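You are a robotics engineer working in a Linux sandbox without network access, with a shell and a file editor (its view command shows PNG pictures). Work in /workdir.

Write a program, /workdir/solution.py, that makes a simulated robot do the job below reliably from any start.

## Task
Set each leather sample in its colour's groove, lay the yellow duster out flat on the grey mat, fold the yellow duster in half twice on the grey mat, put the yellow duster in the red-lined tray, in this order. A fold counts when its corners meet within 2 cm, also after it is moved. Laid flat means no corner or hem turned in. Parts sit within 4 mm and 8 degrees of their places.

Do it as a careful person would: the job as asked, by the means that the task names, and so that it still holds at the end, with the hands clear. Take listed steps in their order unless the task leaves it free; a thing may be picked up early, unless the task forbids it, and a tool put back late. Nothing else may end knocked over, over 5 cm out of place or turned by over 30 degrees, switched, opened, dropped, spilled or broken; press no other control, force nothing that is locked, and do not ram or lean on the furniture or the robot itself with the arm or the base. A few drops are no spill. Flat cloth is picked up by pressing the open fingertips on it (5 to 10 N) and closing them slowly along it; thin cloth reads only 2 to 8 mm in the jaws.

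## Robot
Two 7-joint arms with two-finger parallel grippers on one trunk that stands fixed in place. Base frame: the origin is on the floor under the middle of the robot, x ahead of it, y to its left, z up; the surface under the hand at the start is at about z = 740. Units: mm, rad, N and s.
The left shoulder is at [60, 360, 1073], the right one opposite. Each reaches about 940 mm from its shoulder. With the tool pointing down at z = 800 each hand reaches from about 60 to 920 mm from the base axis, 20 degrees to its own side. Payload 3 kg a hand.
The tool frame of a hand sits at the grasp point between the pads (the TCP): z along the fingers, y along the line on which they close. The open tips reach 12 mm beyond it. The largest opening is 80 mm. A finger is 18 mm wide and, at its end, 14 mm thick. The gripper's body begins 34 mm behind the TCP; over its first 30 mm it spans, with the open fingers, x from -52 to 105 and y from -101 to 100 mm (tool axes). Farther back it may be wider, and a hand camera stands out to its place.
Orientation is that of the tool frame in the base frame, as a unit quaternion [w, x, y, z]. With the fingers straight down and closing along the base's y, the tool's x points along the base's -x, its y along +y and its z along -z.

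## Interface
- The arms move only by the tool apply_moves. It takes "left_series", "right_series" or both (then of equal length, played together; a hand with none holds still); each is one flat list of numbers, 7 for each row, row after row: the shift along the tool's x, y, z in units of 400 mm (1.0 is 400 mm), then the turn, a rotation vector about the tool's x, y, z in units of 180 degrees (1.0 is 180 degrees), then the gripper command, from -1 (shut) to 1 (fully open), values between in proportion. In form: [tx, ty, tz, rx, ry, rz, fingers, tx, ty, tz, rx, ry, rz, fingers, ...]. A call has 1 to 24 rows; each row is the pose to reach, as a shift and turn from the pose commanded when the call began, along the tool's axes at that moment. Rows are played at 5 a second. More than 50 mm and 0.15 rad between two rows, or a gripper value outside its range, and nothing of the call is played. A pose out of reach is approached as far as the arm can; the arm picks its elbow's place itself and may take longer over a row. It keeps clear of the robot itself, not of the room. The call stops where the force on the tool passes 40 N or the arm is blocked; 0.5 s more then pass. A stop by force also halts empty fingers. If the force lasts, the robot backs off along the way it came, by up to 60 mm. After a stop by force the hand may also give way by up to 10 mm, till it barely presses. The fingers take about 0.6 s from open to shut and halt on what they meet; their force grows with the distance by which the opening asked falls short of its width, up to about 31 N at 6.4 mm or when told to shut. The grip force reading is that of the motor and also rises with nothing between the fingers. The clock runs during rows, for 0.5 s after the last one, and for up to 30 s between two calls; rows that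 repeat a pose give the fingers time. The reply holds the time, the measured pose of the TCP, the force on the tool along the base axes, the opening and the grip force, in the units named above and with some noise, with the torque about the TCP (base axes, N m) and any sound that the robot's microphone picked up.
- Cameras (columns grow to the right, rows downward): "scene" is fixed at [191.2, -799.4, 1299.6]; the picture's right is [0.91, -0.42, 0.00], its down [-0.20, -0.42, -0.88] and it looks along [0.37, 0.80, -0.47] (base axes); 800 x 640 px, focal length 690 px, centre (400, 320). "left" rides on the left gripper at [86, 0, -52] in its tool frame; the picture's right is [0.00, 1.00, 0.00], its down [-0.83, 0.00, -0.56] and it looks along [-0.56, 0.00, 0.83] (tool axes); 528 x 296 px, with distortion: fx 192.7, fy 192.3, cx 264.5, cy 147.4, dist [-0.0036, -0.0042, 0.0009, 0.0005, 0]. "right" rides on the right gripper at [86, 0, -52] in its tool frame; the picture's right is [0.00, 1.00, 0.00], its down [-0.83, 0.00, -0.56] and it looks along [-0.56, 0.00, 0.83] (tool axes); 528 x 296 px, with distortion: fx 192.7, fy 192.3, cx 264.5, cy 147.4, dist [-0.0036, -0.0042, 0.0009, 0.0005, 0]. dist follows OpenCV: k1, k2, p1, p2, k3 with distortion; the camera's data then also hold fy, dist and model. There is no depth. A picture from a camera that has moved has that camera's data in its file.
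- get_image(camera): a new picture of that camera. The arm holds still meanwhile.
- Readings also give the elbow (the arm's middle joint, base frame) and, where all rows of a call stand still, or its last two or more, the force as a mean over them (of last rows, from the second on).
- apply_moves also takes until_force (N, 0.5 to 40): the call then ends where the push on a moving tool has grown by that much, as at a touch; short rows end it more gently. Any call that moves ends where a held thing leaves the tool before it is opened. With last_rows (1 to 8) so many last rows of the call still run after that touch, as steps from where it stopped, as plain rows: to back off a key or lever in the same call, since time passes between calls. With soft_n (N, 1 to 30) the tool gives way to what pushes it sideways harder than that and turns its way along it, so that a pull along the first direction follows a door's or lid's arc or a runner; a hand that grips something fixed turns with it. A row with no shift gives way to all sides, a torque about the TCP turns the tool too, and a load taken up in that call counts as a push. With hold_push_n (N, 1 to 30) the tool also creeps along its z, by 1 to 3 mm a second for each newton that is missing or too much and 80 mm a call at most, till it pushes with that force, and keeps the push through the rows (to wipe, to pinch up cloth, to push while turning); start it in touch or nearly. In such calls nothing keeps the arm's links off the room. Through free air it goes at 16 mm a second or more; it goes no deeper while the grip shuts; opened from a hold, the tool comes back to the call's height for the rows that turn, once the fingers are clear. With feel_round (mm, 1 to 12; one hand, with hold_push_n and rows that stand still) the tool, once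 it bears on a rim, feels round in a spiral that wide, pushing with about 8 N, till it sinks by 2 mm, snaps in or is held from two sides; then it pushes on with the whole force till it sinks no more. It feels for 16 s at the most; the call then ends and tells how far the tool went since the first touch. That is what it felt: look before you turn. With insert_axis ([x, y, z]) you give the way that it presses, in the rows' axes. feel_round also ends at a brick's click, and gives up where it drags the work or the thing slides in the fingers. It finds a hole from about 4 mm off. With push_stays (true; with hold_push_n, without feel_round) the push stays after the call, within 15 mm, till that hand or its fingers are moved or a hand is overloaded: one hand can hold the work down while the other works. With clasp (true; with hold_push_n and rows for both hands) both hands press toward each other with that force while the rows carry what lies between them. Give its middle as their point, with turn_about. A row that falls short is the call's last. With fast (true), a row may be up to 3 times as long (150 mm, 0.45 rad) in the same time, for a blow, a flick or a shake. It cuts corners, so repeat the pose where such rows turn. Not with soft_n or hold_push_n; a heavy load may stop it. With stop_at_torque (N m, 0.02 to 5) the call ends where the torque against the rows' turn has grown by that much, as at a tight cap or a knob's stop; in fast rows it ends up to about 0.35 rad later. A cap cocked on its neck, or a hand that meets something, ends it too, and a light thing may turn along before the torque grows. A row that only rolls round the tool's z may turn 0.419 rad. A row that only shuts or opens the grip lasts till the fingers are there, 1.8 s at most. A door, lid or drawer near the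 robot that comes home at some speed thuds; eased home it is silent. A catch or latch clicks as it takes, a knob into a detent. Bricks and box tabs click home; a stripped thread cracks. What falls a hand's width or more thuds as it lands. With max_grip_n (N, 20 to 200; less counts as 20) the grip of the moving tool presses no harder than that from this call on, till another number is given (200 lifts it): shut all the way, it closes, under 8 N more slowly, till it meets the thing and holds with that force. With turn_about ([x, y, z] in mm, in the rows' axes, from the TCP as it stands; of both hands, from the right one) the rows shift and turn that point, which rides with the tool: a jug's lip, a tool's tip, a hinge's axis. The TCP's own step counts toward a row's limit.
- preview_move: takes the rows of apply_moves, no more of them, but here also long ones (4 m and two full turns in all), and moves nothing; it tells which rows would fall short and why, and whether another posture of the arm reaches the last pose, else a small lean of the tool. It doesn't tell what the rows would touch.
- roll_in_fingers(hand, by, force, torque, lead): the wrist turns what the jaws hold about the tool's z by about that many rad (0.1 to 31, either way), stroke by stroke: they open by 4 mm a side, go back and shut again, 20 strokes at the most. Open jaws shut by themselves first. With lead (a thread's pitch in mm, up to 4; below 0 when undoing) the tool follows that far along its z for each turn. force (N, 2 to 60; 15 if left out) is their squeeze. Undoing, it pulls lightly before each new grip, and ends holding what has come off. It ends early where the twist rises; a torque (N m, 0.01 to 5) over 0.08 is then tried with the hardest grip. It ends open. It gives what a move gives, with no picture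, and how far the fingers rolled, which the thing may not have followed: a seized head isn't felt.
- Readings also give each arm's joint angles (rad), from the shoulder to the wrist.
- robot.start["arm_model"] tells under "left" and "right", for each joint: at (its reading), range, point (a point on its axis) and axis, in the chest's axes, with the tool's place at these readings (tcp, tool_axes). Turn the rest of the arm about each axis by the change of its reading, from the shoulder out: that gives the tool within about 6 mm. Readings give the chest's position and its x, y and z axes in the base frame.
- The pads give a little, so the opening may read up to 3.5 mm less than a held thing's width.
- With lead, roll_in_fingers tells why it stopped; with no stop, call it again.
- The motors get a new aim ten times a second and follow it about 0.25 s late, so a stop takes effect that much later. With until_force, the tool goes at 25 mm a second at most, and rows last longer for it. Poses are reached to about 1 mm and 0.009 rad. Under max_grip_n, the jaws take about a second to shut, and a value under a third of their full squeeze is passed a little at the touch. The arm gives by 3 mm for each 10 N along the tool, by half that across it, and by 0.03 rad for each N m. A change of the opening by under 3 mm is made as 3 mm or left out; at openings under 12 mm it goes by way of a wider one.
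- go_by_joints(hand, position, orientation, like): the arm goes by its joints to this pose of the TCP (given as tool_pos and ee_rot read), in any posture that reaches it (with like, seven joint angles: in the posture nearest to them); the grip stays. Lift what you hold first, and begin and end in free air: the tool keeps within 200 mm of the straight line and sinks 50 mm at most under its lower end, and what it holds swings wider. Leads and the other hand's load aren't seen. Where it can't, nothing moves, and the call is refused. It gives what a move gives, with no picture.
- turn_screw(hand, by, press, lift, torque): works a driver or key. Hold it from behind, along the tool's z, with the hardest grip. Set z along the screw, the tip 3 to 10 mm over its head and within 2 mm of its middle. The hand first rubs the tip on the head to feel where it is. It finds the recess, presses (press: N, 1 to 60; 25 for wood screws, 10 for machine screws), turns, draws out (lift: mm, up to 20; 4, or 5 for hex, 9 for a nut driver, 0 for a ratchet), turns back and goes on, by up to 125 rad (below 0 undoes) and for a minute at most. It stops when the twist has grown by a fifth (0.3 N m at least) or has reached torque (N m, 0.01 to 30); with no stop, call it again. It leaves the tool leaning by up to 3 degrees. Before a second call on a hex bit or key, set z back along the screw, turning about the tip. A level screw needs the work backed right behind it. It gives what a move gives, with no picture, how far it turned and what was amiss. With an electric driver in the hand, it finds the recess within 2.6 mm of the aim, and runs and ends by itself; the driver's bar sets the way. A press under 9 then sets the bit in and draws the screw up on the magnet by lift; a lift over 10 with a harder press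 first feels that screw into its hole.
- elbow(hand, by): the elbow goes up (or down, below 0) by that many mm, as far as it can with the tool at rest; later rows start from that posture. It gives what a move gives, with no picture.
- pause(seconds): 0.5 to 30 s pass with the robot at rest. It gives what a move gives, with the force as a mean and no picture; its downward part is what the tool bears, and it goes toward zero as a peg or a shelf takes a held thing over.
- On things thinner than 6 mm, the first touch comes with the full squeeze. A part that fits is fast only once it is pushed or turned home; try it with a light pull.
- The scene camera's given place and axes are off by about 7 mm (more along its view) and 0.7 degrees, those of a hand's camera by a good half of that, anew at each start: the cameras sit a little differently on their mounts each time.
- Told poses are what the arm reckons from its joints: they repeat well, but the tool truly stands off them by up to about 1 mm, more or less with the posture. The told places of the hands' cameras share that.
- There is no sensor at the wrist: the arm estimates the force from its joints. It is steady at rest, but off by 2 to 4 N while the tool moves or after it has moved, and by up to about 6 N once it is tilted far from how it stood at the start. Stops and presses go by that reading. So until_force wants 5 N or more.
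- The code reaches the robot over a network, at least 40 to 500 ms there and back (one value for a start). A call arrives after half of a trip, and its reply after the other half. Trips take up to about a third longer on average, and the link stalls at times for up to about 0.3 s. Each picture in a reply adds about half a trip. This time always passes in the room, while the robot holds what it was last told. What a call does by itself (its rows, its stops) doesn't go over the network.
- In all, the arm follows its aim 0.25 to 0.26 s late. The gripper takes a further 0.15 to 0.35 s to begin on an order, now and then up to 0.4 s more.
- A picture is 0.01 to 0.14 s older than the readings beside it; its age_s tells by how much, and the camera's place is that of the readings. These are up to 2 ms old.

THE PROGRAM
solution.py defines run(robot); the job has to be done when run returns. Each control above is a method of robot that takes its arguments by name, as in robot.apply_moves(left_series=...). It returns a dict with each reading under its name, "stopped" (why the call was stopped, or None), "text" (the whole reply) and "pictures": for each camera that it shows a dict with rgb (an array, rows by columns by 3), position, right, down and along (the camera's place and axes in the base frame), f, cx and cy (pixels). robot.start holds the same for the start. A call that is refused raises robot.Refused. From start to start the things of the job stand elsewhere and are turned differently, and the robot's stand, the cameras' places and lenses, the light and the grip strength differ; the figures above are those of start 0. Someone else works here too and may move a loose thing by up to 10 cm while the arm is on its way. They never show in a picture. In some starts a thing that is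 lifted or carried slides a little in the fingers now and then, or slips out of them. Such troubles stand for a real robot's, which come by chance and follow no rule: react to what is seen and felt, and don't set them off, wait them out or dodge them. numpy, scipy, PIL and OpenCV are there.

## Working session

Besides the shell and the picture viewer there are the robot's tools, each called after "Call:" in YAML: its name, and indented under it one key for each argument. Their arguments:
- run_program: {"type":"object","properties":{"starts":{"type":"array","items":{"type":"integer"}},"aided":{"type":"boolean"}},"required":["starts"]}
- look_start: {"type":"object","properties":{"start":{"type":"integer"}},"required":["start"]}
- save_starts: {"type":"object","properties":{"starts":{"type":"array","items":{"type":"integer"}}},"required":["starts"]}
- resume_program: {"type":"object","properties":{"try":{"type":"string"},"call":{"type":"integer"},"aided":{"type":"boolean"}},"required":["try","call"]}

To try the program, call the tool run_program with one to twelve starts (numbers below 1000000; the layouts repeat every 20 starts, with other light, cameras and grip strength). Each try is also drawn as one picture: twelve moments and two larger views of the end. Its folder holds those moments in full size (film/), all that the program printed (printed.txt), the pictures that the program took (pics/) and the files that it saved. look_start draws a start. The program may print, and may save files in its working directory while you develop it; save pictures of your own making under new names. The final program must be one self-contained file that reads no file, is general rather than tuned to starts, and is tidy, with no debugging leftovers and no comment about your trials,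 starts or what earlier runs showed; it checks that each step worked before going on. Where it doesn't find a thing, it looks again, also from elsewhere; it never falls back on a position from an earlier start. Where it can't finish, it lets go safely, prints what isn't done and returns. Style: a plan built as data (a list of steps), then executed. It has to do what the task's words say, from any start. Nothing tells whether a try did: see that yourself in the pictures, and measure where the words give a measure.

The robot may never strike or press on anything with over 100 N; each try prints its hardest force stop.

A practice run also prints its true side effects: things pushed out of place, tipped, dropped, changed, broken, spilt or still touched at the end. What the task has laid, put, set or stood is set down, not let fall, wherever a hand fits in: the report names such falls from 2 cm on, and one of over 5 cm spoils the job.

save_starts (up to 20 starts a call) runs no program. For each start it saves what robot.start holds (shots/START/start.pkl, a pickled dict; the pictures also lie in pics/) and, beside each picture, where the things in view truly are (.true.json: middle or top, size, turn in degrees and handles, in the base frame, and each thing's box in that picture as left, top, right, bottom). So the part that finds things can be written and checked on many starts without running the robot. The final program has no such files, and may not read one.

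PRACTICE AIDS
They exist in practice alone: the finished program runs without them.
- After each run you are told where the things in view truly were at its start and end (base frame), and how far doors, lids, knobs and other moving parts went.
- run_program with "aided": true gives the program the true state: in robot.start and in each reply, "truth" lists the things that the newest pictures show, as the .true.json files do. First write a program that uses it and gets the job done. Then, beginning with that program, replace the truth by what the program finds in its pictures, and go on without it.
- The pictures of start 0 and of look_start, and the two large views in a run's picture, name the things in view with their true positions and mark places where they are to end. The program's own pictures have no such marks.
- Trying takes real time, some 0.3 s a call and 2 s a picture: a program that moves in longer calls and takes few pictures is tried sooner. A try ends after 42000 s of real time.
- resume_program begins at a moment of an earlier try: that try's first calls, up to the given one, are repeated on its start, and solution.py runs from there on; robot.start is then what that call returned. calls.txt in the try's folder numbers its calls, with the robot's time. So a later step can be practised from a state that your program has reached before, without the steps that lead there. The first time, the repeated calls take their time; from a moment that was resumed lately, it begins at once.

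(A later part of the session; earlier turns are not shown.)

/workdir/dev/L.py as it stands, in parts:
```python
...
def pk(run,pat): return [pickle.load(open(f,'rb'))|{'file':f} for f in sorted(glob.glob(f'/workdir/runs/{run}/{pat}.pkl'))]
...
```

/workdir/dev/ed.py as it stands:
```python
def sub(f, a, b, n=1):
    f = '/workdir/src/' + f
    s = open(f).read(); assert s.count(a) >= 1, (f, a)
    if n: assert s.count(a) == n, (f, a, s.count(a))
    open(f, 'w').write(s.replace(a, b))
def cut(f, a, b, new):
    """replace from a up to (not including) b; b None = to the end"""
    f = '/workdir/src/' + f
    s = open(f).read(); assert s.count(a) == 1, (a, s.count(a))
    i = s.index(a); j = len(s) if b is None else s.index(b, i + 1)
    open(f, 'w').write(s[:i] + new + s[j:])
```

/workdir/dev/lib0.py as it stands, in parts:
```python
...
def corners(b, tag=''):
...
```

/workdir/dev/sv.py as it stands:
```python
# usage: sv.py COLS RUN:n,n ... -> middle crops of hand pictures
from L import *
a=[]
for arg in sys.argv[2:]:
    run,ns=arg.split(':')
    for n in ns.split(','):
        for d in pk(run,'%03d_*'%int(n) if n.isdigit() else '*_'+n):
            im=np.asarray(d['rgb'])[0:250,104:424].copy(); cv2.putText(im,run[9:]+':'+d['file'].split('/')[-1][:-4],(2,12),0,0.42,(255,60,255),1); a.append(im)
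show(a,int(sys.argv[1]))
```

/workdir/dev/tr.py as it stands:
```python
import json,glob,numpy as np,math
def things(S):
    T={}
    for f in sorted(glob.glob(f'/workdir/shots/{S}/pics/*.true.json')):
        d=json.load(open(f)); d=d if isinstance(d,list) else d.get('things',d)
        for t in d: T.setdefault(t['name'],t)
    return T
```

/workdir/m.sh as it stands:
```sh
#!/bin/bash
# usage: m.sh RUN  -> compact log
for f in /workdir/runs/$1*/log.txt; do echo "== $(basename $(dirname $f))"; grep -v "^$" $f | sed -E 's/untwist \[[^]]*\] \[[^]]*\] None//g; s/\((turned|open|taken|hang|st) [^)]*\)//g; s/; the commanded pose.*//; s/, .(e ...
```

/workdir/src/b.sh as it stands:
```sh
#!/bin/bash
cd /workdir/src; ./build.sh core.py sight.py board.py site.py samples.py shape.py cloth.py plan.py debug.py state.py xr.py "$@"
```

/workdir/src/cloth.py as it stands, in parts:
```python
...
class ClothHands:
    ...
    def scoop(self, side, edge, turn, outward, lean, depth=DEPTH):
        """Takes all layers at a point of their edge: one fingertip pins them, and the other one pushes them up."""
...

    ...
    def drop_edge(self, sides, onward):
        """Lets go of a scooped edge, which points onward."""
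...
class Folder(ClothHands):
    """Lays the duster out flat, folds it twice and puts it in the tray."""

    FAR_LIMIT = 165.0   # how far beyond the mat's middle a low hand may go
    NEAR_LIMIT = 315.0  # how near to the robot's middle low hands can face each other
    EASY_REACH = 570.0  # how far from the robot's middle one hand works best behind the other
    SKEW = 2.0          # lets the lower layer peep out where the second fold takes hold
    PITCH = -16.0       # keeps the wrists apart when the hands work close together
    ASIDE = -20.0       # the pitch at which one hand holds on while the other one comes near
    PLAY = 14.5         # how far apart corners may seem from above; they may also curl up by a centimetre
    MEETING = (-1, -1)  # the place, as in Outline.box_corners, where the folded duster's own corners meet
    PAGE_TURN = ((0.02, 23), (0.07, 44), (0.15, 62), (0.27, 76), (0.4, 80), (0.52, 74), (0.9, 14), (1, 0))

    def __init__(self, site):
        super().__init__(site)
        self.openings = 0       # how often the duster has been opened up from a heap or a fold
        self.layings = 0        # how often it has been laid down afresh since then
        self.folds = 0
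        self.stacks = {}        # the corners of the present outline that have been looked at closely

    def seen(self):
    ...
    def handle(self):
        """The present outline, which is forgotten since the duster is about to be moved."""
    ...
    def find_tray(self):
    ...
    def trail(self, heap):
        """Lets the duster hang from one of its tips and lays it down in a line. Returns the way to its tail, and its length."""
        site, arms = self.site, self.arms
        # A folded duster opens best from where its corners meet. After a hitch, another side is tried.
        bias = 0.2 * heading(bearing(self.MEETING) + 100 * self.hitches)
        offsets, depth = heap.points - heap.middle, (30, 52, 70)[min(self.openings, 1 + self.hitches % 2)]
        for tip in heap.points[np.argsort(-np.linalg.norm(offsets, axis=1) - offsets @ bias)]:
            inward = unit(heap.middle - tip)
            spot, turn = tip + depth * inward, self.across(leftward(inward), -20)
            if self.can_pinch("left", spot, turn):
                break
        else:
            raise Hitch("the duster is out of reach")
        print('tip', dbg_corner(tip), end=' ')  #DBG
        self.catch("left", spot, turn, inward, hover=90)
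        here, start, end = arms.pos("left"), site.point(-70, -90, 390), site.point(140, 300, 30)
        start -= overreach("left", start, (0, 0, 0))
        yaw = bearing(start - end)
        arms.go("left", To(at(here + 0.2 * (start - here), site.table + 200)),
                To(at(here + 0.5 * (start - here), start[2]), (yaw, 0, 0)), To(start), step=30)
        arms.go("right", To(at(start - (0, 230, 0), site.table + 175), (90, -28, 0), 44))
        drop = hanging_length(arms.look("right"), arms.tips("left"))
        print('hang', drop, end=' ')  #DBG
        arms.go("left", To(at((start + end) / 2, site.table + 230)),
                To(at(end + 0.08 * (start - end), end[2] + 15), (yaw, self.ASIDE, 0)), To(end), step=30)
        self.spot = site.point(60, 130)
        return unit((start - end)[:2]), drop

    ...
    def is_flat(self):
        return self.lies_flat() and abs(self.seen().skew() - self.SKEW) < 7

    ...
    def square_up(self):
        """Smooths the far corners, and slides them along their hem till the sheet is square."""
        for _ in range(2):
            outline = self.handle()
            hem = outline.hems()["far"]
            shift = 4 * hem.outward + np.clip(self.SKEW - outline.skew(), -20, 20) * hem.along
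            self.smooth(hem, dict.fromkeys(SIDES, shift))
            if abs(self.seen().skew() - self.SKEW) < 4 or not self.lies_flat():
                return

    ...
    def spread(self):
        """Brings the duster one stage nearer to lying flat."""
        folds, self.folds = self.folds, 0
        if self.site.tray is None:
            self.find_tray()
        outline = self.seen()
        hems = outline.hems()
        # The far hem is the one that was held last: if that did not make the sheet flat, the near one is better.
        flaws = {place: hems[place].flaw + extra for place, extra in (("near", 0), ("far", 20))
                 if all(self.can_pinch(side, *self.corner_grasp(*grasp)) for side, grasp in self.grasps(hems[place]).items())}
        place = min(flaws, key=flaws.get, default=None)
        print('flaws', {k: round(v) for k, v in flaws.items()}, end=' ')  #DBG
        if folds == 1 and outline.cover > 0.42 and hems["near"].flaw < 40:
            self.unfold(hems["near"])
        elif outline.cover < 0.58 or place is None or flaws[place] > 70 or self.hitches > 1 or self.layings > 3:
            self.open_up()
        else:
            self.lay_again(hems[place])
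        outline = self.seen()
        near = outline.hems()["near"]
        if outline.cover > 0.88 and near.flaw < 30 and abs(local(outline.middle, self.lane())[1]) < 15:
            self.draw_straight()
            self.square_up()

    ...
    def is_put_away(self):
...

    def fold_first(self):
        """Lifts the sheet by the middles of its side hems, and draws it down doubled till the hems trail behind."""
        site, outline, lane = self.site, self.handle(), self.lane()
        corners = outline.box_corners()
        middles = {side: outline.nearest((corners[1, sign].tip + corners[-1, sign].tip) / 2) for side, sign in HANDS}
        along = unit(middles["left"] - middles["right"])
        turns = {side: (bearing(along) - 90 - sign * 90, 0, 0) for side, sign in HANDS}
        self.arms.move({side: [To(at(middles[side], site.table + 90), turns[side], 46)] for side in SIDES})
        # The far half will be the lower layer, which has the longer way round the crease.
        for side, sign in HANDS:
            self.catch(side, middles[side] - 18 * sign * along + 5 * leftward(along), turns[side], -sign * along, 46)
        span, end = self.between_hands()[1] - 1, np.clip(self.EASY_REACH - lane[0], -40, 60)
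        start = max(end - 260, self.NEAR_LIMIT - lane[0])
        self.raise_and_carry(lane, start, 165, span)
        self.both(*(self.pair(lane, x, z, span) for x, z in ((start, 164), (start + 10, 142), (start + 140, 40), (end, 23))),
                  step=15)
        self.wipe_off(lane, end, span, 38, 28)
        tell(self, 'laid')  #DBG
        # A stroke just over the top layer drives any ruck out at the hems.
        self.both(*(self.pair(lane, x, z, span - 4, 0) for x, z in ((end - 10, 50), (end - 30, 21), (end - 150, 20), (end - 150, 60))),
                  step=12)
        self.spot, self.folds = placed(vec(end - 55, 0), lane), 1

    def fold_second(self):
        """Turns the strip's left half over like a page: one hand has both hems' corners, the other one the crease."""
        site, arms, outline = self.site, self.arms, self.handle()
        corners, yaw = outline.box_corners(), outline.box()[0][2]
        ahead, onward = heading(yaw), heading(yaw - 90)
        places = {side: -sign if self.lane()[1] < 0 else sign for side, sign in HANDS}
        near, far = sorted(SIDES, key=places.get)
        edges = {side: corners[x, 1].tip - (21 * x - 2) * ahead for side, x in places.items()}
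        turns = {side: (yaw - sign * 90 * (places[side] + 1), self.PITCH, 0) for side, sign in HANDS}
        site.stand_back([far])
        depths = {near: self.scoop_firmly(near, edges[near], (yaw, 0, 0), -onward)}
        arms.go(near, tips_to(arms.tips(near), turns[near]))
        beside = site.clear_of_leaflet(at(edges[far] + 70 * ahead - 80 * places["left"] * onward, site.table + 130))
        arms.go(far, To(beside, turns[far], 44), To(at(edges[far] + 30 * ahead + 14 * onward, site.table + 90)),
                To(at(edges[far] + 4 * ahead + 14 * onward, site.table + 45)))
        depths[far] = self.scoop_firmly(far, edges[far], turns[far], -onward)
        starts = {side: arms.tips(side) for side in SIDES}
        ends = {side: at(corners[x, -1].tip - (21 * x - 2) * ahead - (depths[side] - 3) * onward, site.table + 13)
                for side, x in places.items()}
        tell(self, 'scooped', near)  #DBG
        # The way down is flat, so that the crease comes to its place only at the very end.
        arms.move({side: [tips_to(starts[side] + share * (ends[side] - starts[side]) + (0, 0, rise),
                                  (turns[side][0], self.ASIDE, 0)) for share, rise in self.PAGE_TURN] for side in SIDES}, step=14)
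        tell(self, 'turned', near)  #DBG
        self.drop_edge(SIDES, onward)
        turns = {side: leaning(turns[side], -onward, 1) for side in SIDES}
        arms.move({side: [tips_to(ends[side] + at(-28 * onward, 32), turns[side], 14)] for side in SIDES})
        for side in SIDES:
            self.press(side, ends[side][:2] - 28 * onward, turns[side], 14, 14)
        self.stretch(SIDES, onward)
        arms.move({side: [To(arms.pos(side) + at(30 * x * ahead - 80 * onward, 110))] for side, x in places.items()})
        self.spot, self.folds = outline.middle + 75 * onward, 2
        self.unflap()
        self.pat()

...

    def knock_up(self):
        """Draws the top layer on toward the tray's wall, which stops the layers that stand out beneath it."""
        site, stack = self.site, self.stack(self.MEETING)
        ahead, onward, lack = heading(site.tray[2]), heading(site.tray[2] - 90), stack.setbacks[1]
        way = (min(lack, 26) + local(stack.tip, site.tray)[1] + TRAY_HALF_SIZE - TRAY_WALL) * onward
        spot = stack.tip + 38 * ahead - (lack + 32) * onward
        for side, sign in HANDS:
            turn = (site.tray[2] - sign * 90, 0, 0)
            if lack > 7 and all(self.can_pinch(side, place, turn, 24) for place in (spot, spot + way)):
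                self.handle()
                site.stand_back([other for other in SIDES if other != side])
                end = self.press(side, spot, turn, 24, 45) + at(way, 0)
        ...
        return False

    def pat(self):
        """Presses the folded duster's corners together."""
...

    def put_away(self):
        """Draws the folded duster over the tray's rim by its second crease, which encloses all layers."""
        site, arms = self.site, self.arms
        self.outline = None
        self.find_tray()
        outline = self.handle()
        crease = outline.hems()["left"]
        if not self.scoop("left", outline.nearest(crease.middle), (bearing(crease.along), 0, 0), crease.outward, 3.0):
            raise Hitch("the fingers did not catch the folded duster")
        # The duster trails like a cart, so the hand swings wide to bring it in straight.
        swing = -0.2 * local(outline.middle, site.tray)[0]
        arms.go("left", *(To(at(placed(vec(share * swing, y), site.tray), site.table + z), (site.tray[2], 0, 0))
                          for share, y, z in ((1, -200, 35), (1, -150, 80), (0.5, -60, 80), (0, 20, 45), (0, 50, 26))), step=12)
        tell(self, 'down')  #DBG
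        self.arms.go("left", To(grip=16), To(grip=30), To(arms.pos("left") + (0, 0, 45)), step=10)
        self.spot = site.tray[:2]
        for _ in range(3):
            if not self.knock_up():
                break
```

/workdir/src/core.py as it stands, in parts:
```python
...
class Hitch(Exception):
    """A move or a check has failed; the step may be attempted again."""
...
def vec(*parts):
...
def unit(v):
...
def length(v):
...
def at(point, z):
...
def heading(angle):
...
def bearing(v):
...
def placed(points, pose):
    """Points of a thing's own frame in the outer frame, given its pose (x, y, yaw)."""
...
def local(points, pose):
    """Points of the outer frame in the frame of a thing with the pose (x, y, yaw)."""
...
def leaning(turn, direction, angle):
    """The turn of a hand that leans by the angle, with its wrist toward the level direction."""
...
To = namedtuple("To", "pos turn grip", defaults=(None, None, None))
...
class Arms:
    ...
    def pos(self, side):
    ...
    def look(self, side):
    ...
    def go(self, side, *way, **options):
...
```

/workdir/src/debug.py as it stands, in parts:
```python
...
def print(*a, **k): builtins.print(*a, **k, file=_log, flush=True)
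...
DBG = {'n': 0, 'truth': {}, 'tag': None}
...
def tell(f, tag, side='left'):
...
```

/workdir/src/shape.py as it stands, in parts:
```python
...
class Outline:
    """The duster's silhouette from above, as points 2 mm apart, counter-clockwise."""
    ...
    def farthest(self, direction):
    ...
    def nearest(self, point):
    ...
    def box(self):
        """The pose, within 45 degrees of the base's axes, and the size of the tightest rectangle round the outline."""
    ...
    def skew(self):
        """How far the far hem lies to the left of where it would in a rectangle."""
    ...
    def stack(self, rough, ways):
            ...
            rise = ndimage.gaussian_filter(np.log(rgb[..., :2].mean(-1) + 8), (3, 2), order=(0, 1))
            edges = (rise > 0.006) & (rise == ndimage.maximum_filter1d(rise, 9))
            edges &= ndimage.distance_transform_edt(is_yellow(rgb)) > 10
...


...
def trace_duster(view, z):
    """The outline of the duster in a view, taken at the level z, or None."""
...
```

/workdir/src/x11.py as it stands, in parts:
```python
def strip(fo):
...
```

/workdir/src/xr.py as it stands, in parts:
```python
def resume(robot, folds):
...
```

View /workdir/v/t.png

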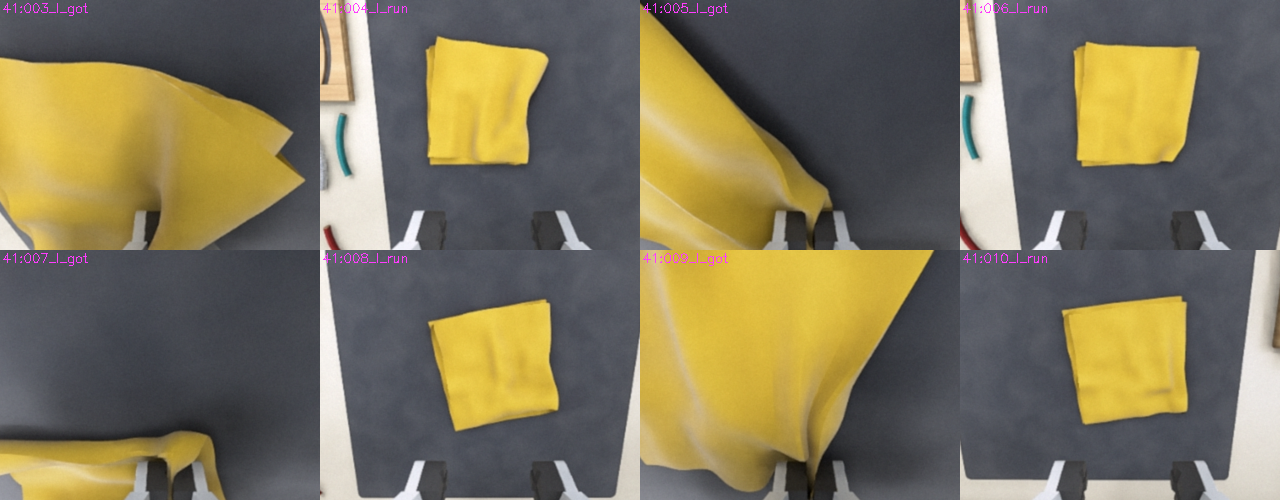

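```bash
cd /workdir/src; PYTHONPATH=../dev python3 - <<'E'
from ed import *
s=open('cloth.py').read(); i=s.index('    def put_away(self)')
s=s[:i]+'''    def put_away(self):
        """Draws the folded duster over the tray's rim by the corner where its creases meet, which ties all layers."""
        site, arms = self.site, self.arms
        self.outline = None
        self.find_tray()
        outline = self.handle()
        outward = -unit(placed(self.meeting, vec(0, 0, outline.box()[0][2])))
        if not self.scoop("left", outline.farthest(outward), (bearing(outward) - 90, 0, 0), outward, 3.0, 42):
            raise Hitch("the fingers did not catch the folded duster")
        tell(self, 'got')  #DBG
        # The duster trails like a cart, so the hand swings wide to bring it in along the tray's diagonal.
        way = ((190, -200, 35, 0, 0), (165, -130, 60, 35, 0), (90, -70, 80, 50, 0), (20, -15, 65, 50, 5), (-46, 46, 28, 45, 10))
        self.spot, self.meeting = site.tray[:2], (1, -1)
        arms.go("left", *(To(at(placed(vec(x, y), site.tray), site.table + z), (site.tray[2] + yaw, pitch, 0))
                          for x, y, z, yaw, pitch in way), step=12)
        tell(self, 'down')  #DBG
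        self.drop_edge(["left"], heading(site.tray[2] + 135))
'''
s=s.replace('self.MEETING','self.meeting')
open('cloth.py','w').write(s)
cut('cloth.py','    def knock_up(self','    def pat(self','')
sub('cloth.py',"    MEETING = (-1, -1)  # the place, as in Outline.box_corners, where the folded duster's own corners meet\n","")
sub('cloth.py',"        self.stacks = {}  ","        self.meeting = (-1, -1)  # the place, as in Outline.box_corners, where the folded duster's own corners meet\n        self.stacks = {}  ")
sub('cloth.py',"self.spot, self.folds = placed(vec(end - 55, 0), lane), 1","self.spot, self.folds, self.meeting = placed(vec(end - 55, 0), lane), 1, (-1, -1)")
sub('cloth.py',"    SKEW = 2.0          # lets the lower layer peep out where the second fold takes hold\n","")
sub('cloth.py',"abs(self.seen().skew() - self.SKEW) < 7","abs(self.seen().skew()) < 8")
sub('cloth.py',"+ np.clip(self.SKEW - outline.skew(), -20, 20)","- np.clip(outline.skew(), -20, 20)")
sub('cloth.py',"abs(self.seen().skew() - self.SKEW) < 4","abs(self.seen().skew()) < 4.5")
sub('cloth.py',"(21 * x - 2) * ahead","19 * x * ahead",2)
sub('cloth.py','''To(at(edges[far] + 30 * ahead + 14 * onward, site.table + 90)),
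                To(at(edges[far] + 4 * ahead + 14 * onward, site.table + 45)))
''','''To(at(edges[far] + 30 * ahead + 14 * onward, site.table + 90)))
        # The first scoop has drawn the other corner toward it.
        drawn = trace_duster(arms.look(far), site.table + 4) or outline
        edges[far] = drawn.nearest(drawn.farthest(ahead - onward) - 19 * ahead - 4 * onward)
        print('drawn', (edges[far] - corners[1, 1].tip).round(), end=' ')  #DBG
        arms.go(far, To(at(edges[far] + 4 * ahead + 14 * onward, site.table + 45)))
''')
sub('cloth.py',"(places[side] + 1), self.PITCH, 0) for","(places[side] + 1), self.ASIDE, 0) for")
sub('cloth.py','''(0, 0, rise),
                                  (turns[side][0], self.ASIDE, 0)) for share''','''(0, 0, rise), turns[side])
                          for share''')
sub('cloth.py',"leaning(turns[side], -onward, 1) for","leaning((turns[side][0], self.PITCH, 0), -onward, 1) for")
sub('shape.py','rise > 0.006','rise > 0.009')
E
cat > x26.py <<'E'
def run(robot):
  try:
    site, fo, a = resume(robot, 2)
    fo.put_away(); print(fo.is_put_away(), local(fo.seen().points, site.tray).min(0), local(fo.seen().points, site.tray).max(0), fo.seen().box()[0][2] - site.tray[2])
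  except Exception as e: print(traceback.format_exc()[-300:])
E
./b.sh x26.py
```

```text
built
```

Call:
resume_program:
  try: "112_start41"
  call: 188
  aided: true

```text
start 41: the program ran to its end; ended at 471 s after 31 calls; force stops 0; side effects: none; picture: runs/115_start41/film.png
truly, at the start (base frame, mm): grooved sample board middle [433.0, -259.0, 746.0], turned -90.0 degrees; tan leather sample middle [560.0, -304.0, 745.0], turned -87.0 degrees; black leather sample middle [591.0, -261.0, 745.0], turned -99.0 degrees; red leather sample middle [718.0, -211.0, 745.0], turned 113.0 degrees; teal leather sample middle [556.0, -182.0, 745.0], turned 87.0 degrees; brown studded leather sample middle [698.0, -369.0, 745.0], turned 178.0 degrees; silver glitter leather sample middle [576.0, -218.0, 745.0], turned -87.0 degrees; pink glitter leather sample middle [730.0, -284.0, 745.0], turned 75.0 degrees; yellow duster middle [765.0, 397.0, 757.0], its own corners [[869.0, 419.0, 741.0], [850.0, 343.0, 752.0], [676.0, 407.0, 741.0], [736.0, 492.0, 742.0]], 26% lying open; grey mat top [567.0, 60.0, 742.0], turned 90.0 degrees; cloth tray top [470.0, 390.0, 744.0], turned -90.0 degrees; red-lined tray middle [470.0, 390.0, 752.0], turned -90.0 degrees; folded teal t-shirt middle [523.0, -502.0, 771.0], turned -89.0 degrees; sample leaflet middle [911.0, -151.0, 873.0], turned -91.0 degrees; folded teal t-shirt middle [526.0, -498.0, 750.0], turned -91.0 degrees; blue-lined tray middle [732.0, -505.0, 750.0], turned -90.0 degrees
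truly, at the end (base frame, mm): grooved sample board middle [433.0, -259.0, 746.0], turned -90.0 degrees; tan leather sample middle [560.0, -304.0, 745.0], turned -87.0 degrees; black leather sample middle [591.0, -261.0, 745.0], turned -99.0 degrees; red leather sample middle [718.0, -211.0, 745.0], turned 113.0 degrees; teal leather sample middle [556.0, -182.0, 745.0], turned 87.0 degrees; brown studded leather sample middle [698.0, -369.0, 745.0], turned 178.0 degrees; silver glitter leather sample middle [576.0, -218.0, 745.0], turned -87.0 degrees; pink glitter leather sample middle [730.0, -284.0, 745.0], turned 75.0 degrees; yellow duster middle [454.0, 366.0, 749.0], its own corners [[511.0, 293.0, 770.0], [501.0, 293.0, 767.0], [497.0, 298.0, 780.0], [504.0, 302.0, 775.0]], 25% lying open; grey mat top [567.0, 60.0, 742.0], turned 90.0 degrees; cloth tray top [470.0, 390.0, 744.0], turned -90.0 degrees; red-lined tray middle [470.0, 390.0, 752.0], turned -90.0 degrees; folded teal t-shirt middle [523.0, -502.0, 771.0], turned -89.0 degrees; folded teal t-shirt middle [526.0, -498.0, 750.0], turned -91.0 degrees; pink tin middle [507.0, -705.0, 755.0], turned -90.0 degrees; blue-lined tray middle [732.0, -505.0, 750.0], turned -90.0 degrees
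```

```bash
cd /workdir; ./m.sh 115; cd dev; python3 sv.py 5 115_start41:4,5,6,7,8
```

```text
== 115_start41
 [4 0.26 154x153 r0 d6 T2 5,-4,-1 T1 9,-11,-10 B1 7,0,-10 max 17] w3.1 (got T2 5,-3,-1 T1 8,-10,-10 B1 7,1,-10 max 16) (down T2 5,3,-4 T1 11,-5,-9 B1 2,-4,-10 max 15) [7 0.25 154x154 r0 d7 T2 7,4,-5 T1 14,-5,-10 B1 4,-5,-13 max 18] s0,0 False [ -96.84 -106.26] [70.79 64.41] -9.540870666503906
```

View /workdir/v/t.png

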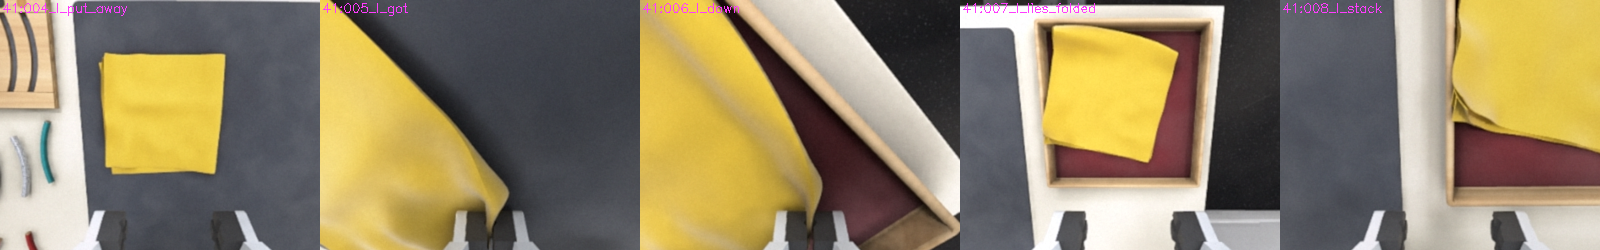

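```bash
cd /workdir/dev; cat > t44.py <<'E'
from L import *
def sim(way,L):
    th=45.; pts=np.array(way,float)
    for a,b in zip(pts,pts[1:]):
        for _ in range(int(length(b-a))): th+=math.degrees(math.sin(math.radians(bearing(b-a)-th))/L)
    return round(th,1)
d=pk('115_start41','*got')[0]; s=np.array(d['reading']['left_tool_pos'][:2])-(470,390); print(s)
for L in (100,120,140,160,180): print(L,sim([s,(190,-200),(165,-130),(90,-70),(20,-15),(-46,46)],L), [sim([q,(195,-200),(190,-115),(125,-35),(40,15),(-55,57)],L) for q in (s,(25,-320),(130,-330))],[sim([q,(205,-210),(215,-120),(150,-40),(50,10),(-55,57)],L) for q in (s,(25,-320),(130,-330))])
E
python3 t44.py
```

```text
[  85.5 -374.6]
100 135.0 [148.2, 147.5, 148.3] [150.0, 149.5, 150.0]
120 132.4 [144.4, 143.1, 144.5] [146.5, 145.4, 146.6]
140 129.3 [140.3, 138.4, 140.5] [142.6, 140.9, 142.7]
160 126.0 [136.1, 133.5, 136.3] [138.4, 136.1, 138.6]
180 122.7 [131.9, 128.6, 132.2] [134.3, 131.3, 134.4]
```

```bash
cd /workdir/src; PYTHONPATH=../dev python3 - <<'E'
from ed import *
sub('cloth.py',"((190, -200, 35, 0, 0), (165, -130, 60, 35, 0), (90, -70, 80, 50, 0), (20, -15, 65, 50, 5), (-46, 46, 28, 45, 10))","((195, -200, 35, 0, 0), (190, -115, 60, 25, 0), (125, -35, 80, 45, 0), (40, 15, 70, 50, 5), (-55, 57, 28, 45, 10))")
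sub('cloth.py','''        self.drop_edge(["left"], heading(site.tray[2] + 135))
''','''        arms.go("left", *(To(arms.pos("left") + at(shift * heading(site.tray[2] + 135), rise), grip=18)
                          for shift, rise in ((4, -1), (10, -1), (10, 40))), step=10)
''')
sub('cloth.py','''        places = [self.meeting] + [(-1, 1)] * (folds == 1)
        return all(length(np.maximum(1.3 * excess, self.stack(place).setbacks)) < self.PLAY for place in places)
''','''        for place in [self.meeting] + [(-1, 1)] * (folds == 1):
            stack = self.stack(place)
            overhang = 0 if self.beneath is None else self.beneath - stack.tip + 2
            print('o', np.round(overhang), end=' ')  #DBG
            if length(np.maximum(np.maximum(1.3 * excess, overhang), stack.setbacks)) > self.PLAY:
                return False
        return True
''')
sub('cloth.py',"        self.stacks = {}  ","        self.beneath = None     # where the corners lie that the second fold has covered\n        self.stacks = {}  ")
sub('cloth.py','''        site, arms, outline = self.site, self.arms, self.handle()
        corners, yaw''','''        site, arms, beneath, outline = self.site, self.arms, self.stack(self.meeting).tip, self.handle()
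        corners, yaw''')
sub('cloth.py',"self.spot, self.folds = outline.middle + 75 * onward, 2","self.spot, self.folds, self.beneath = outline.middle + 75 * onward, 2, beneath")
sub('cloth.py',"self.spot, self.meeting = site.tray[:2], (1, -1)","self.spot, self.meeting, self.beneath = site.tray[:2], (1, -1), None")
sub('cloth.py',"folds, self.folds = self.folds, 0","folds, self.folds, self.beneath = self.folds, 0, None")
sub('x10.py',"> 1400","> 1150"); sub('x10.py',"< 1200","< 1000")
E
./b.sh x10.py; cat > ../n.sh <<'E'
#!/bin/bash
/workdir/m.sh "$1" | python3 -c "
import sys,re
t=sys.stdin.read()
t=re.sub(r'get_bearings:.*\n|make_room:.*\n|slid .*\n|FORCE .*\n|SHORT\n| o 0|\((laid|scooped|got|down|again) [^)]*\)','',t)
t=re.sub(r'STOP [\d.]+ \[([^\]]*)\] (stopped in row \d+ )?',lambda m:'STOP '+m[1].split(', ')[-1].split(':')[0]+' ',t)
out=[]
for l in t.split('\n'):
    if l.startswith('spread'):
        l=re.sub(r'tip \S+|hang \d+|[AD] \d+ \[[^\]]*\] \d+ \d+ \S+|span \S+|w[1-9][\d.]*','',l); l='~'+l[7:]
        l=re.sub(r'\[\d+ 0\.[0-5]\d\] *(?=.*\[)','.',l); l=re.sub(r'\[\d+ 0\.9\d[^\]]*\] *(?=\[)','+',l)
    out.append(re.sub(' +',' ',l).strip())
print('\n'.join(out).replace('\n~',' ~').replace('fold_first','F1').replace('fold_second','F2').replace('put_away','PUT'))
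"
E
chmod +x ../n.sh; ../n.sh 112_start52
```

```text
built
== 112_start52 ~ ..[22 0.72] ~ ..[26 0.83] ~ ++[29 0.98 299x299 k2 d3]
F1: w1.9 w1.9 [31 0.49 151x301 r0 d4 T2 -16,16,4 T1 -2,-1,0] s0,0 s0,0
F2: w3.7 w1.9 [36 0.25 155x156 r0 d5 T2 -5,-20,-9 T1 -5,-16,-15 B1 -1,-16,-16 max 23] [37 0.25 155x155 r0 d4 T2 -7,-25,-5 T1 -7,-20,-11 B1 -3,-20,-12 max 26] s16,11 ~ .[41 0.40] STOP open_up (left hand): the force on the tool passed its limit at 50 N ~ ..[46 0.82] ~ STOP take_corner (left hand): the force on the tool passed its limit at 48 N
[47 0.81] ~ ++[50 0.98 299x298 k5 d4]
F1: w2.2 w1.9 [52 0.49 149x300 r0 d3 T2 -1,-3,0 T1 1,10,10] s0,0 s0,0
F2: w3.4 w2.2 [57 0.26 156x155 r0 d7 T2 3,-7,-9 T1 5,-4,-12 B1 7,-7,-16 max 19] [58 0.26 156x157 r0 d8 T2 3,-6,-7 T1 6,-2,-10 B1 8,-5,-14 max 17] s0,0
PUT: [62 0.26 155x156 r0 d8 T2 3,-6,-7 T1 6,-2,-10 B1 8,-5,-14 max 17] w10.8 [64 0.26 158x153 r0 d5 T2 6,-12,-3 T1 11,-12,-3 B1 12,-19,-14 max 26] s0,14 knock l 22 [66 0.26 160x152 r0 d7 T2 6,-7,-3 T1 11,-7,-3 B1 10,-7,-16 max 20] s0,0 ~ ..[71 0.72] ~ STOP take_corner (right hand): the held thing left the tool
w2.2 span 251>262 [72 0.80] ~ ++[75 0.98 298x299 k5 d5]
F1: w1.9 w2.5 [77 0.47 149x301 r339 d5 T2 -4,-10,7 T1 4,8,16] ~ [78 0.80] ~ ++[81 0.99 299x301 k2 d3]
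F1: w2.2 w1.9 [83 0.49 151x298 r0 d5 T2 -1,0,6 T1 5,10,18] s0,0 s0,0
F2: w2.5 w1.9 [88 0.26 154x161 r1267 d4 T2 -93,-143,-4 T1 -4,7,10] [89 0.26 153x160 r754 d4 T2 -93,-95,8 T1 -89,-96,8 B1 -85,-104,-2 max 134] [90 0.26 154x160 r732 d4 T2 -93,-94,8 T1 -89,-96,9 B1 -85,-104,-2 max 134] ~ 3191
```

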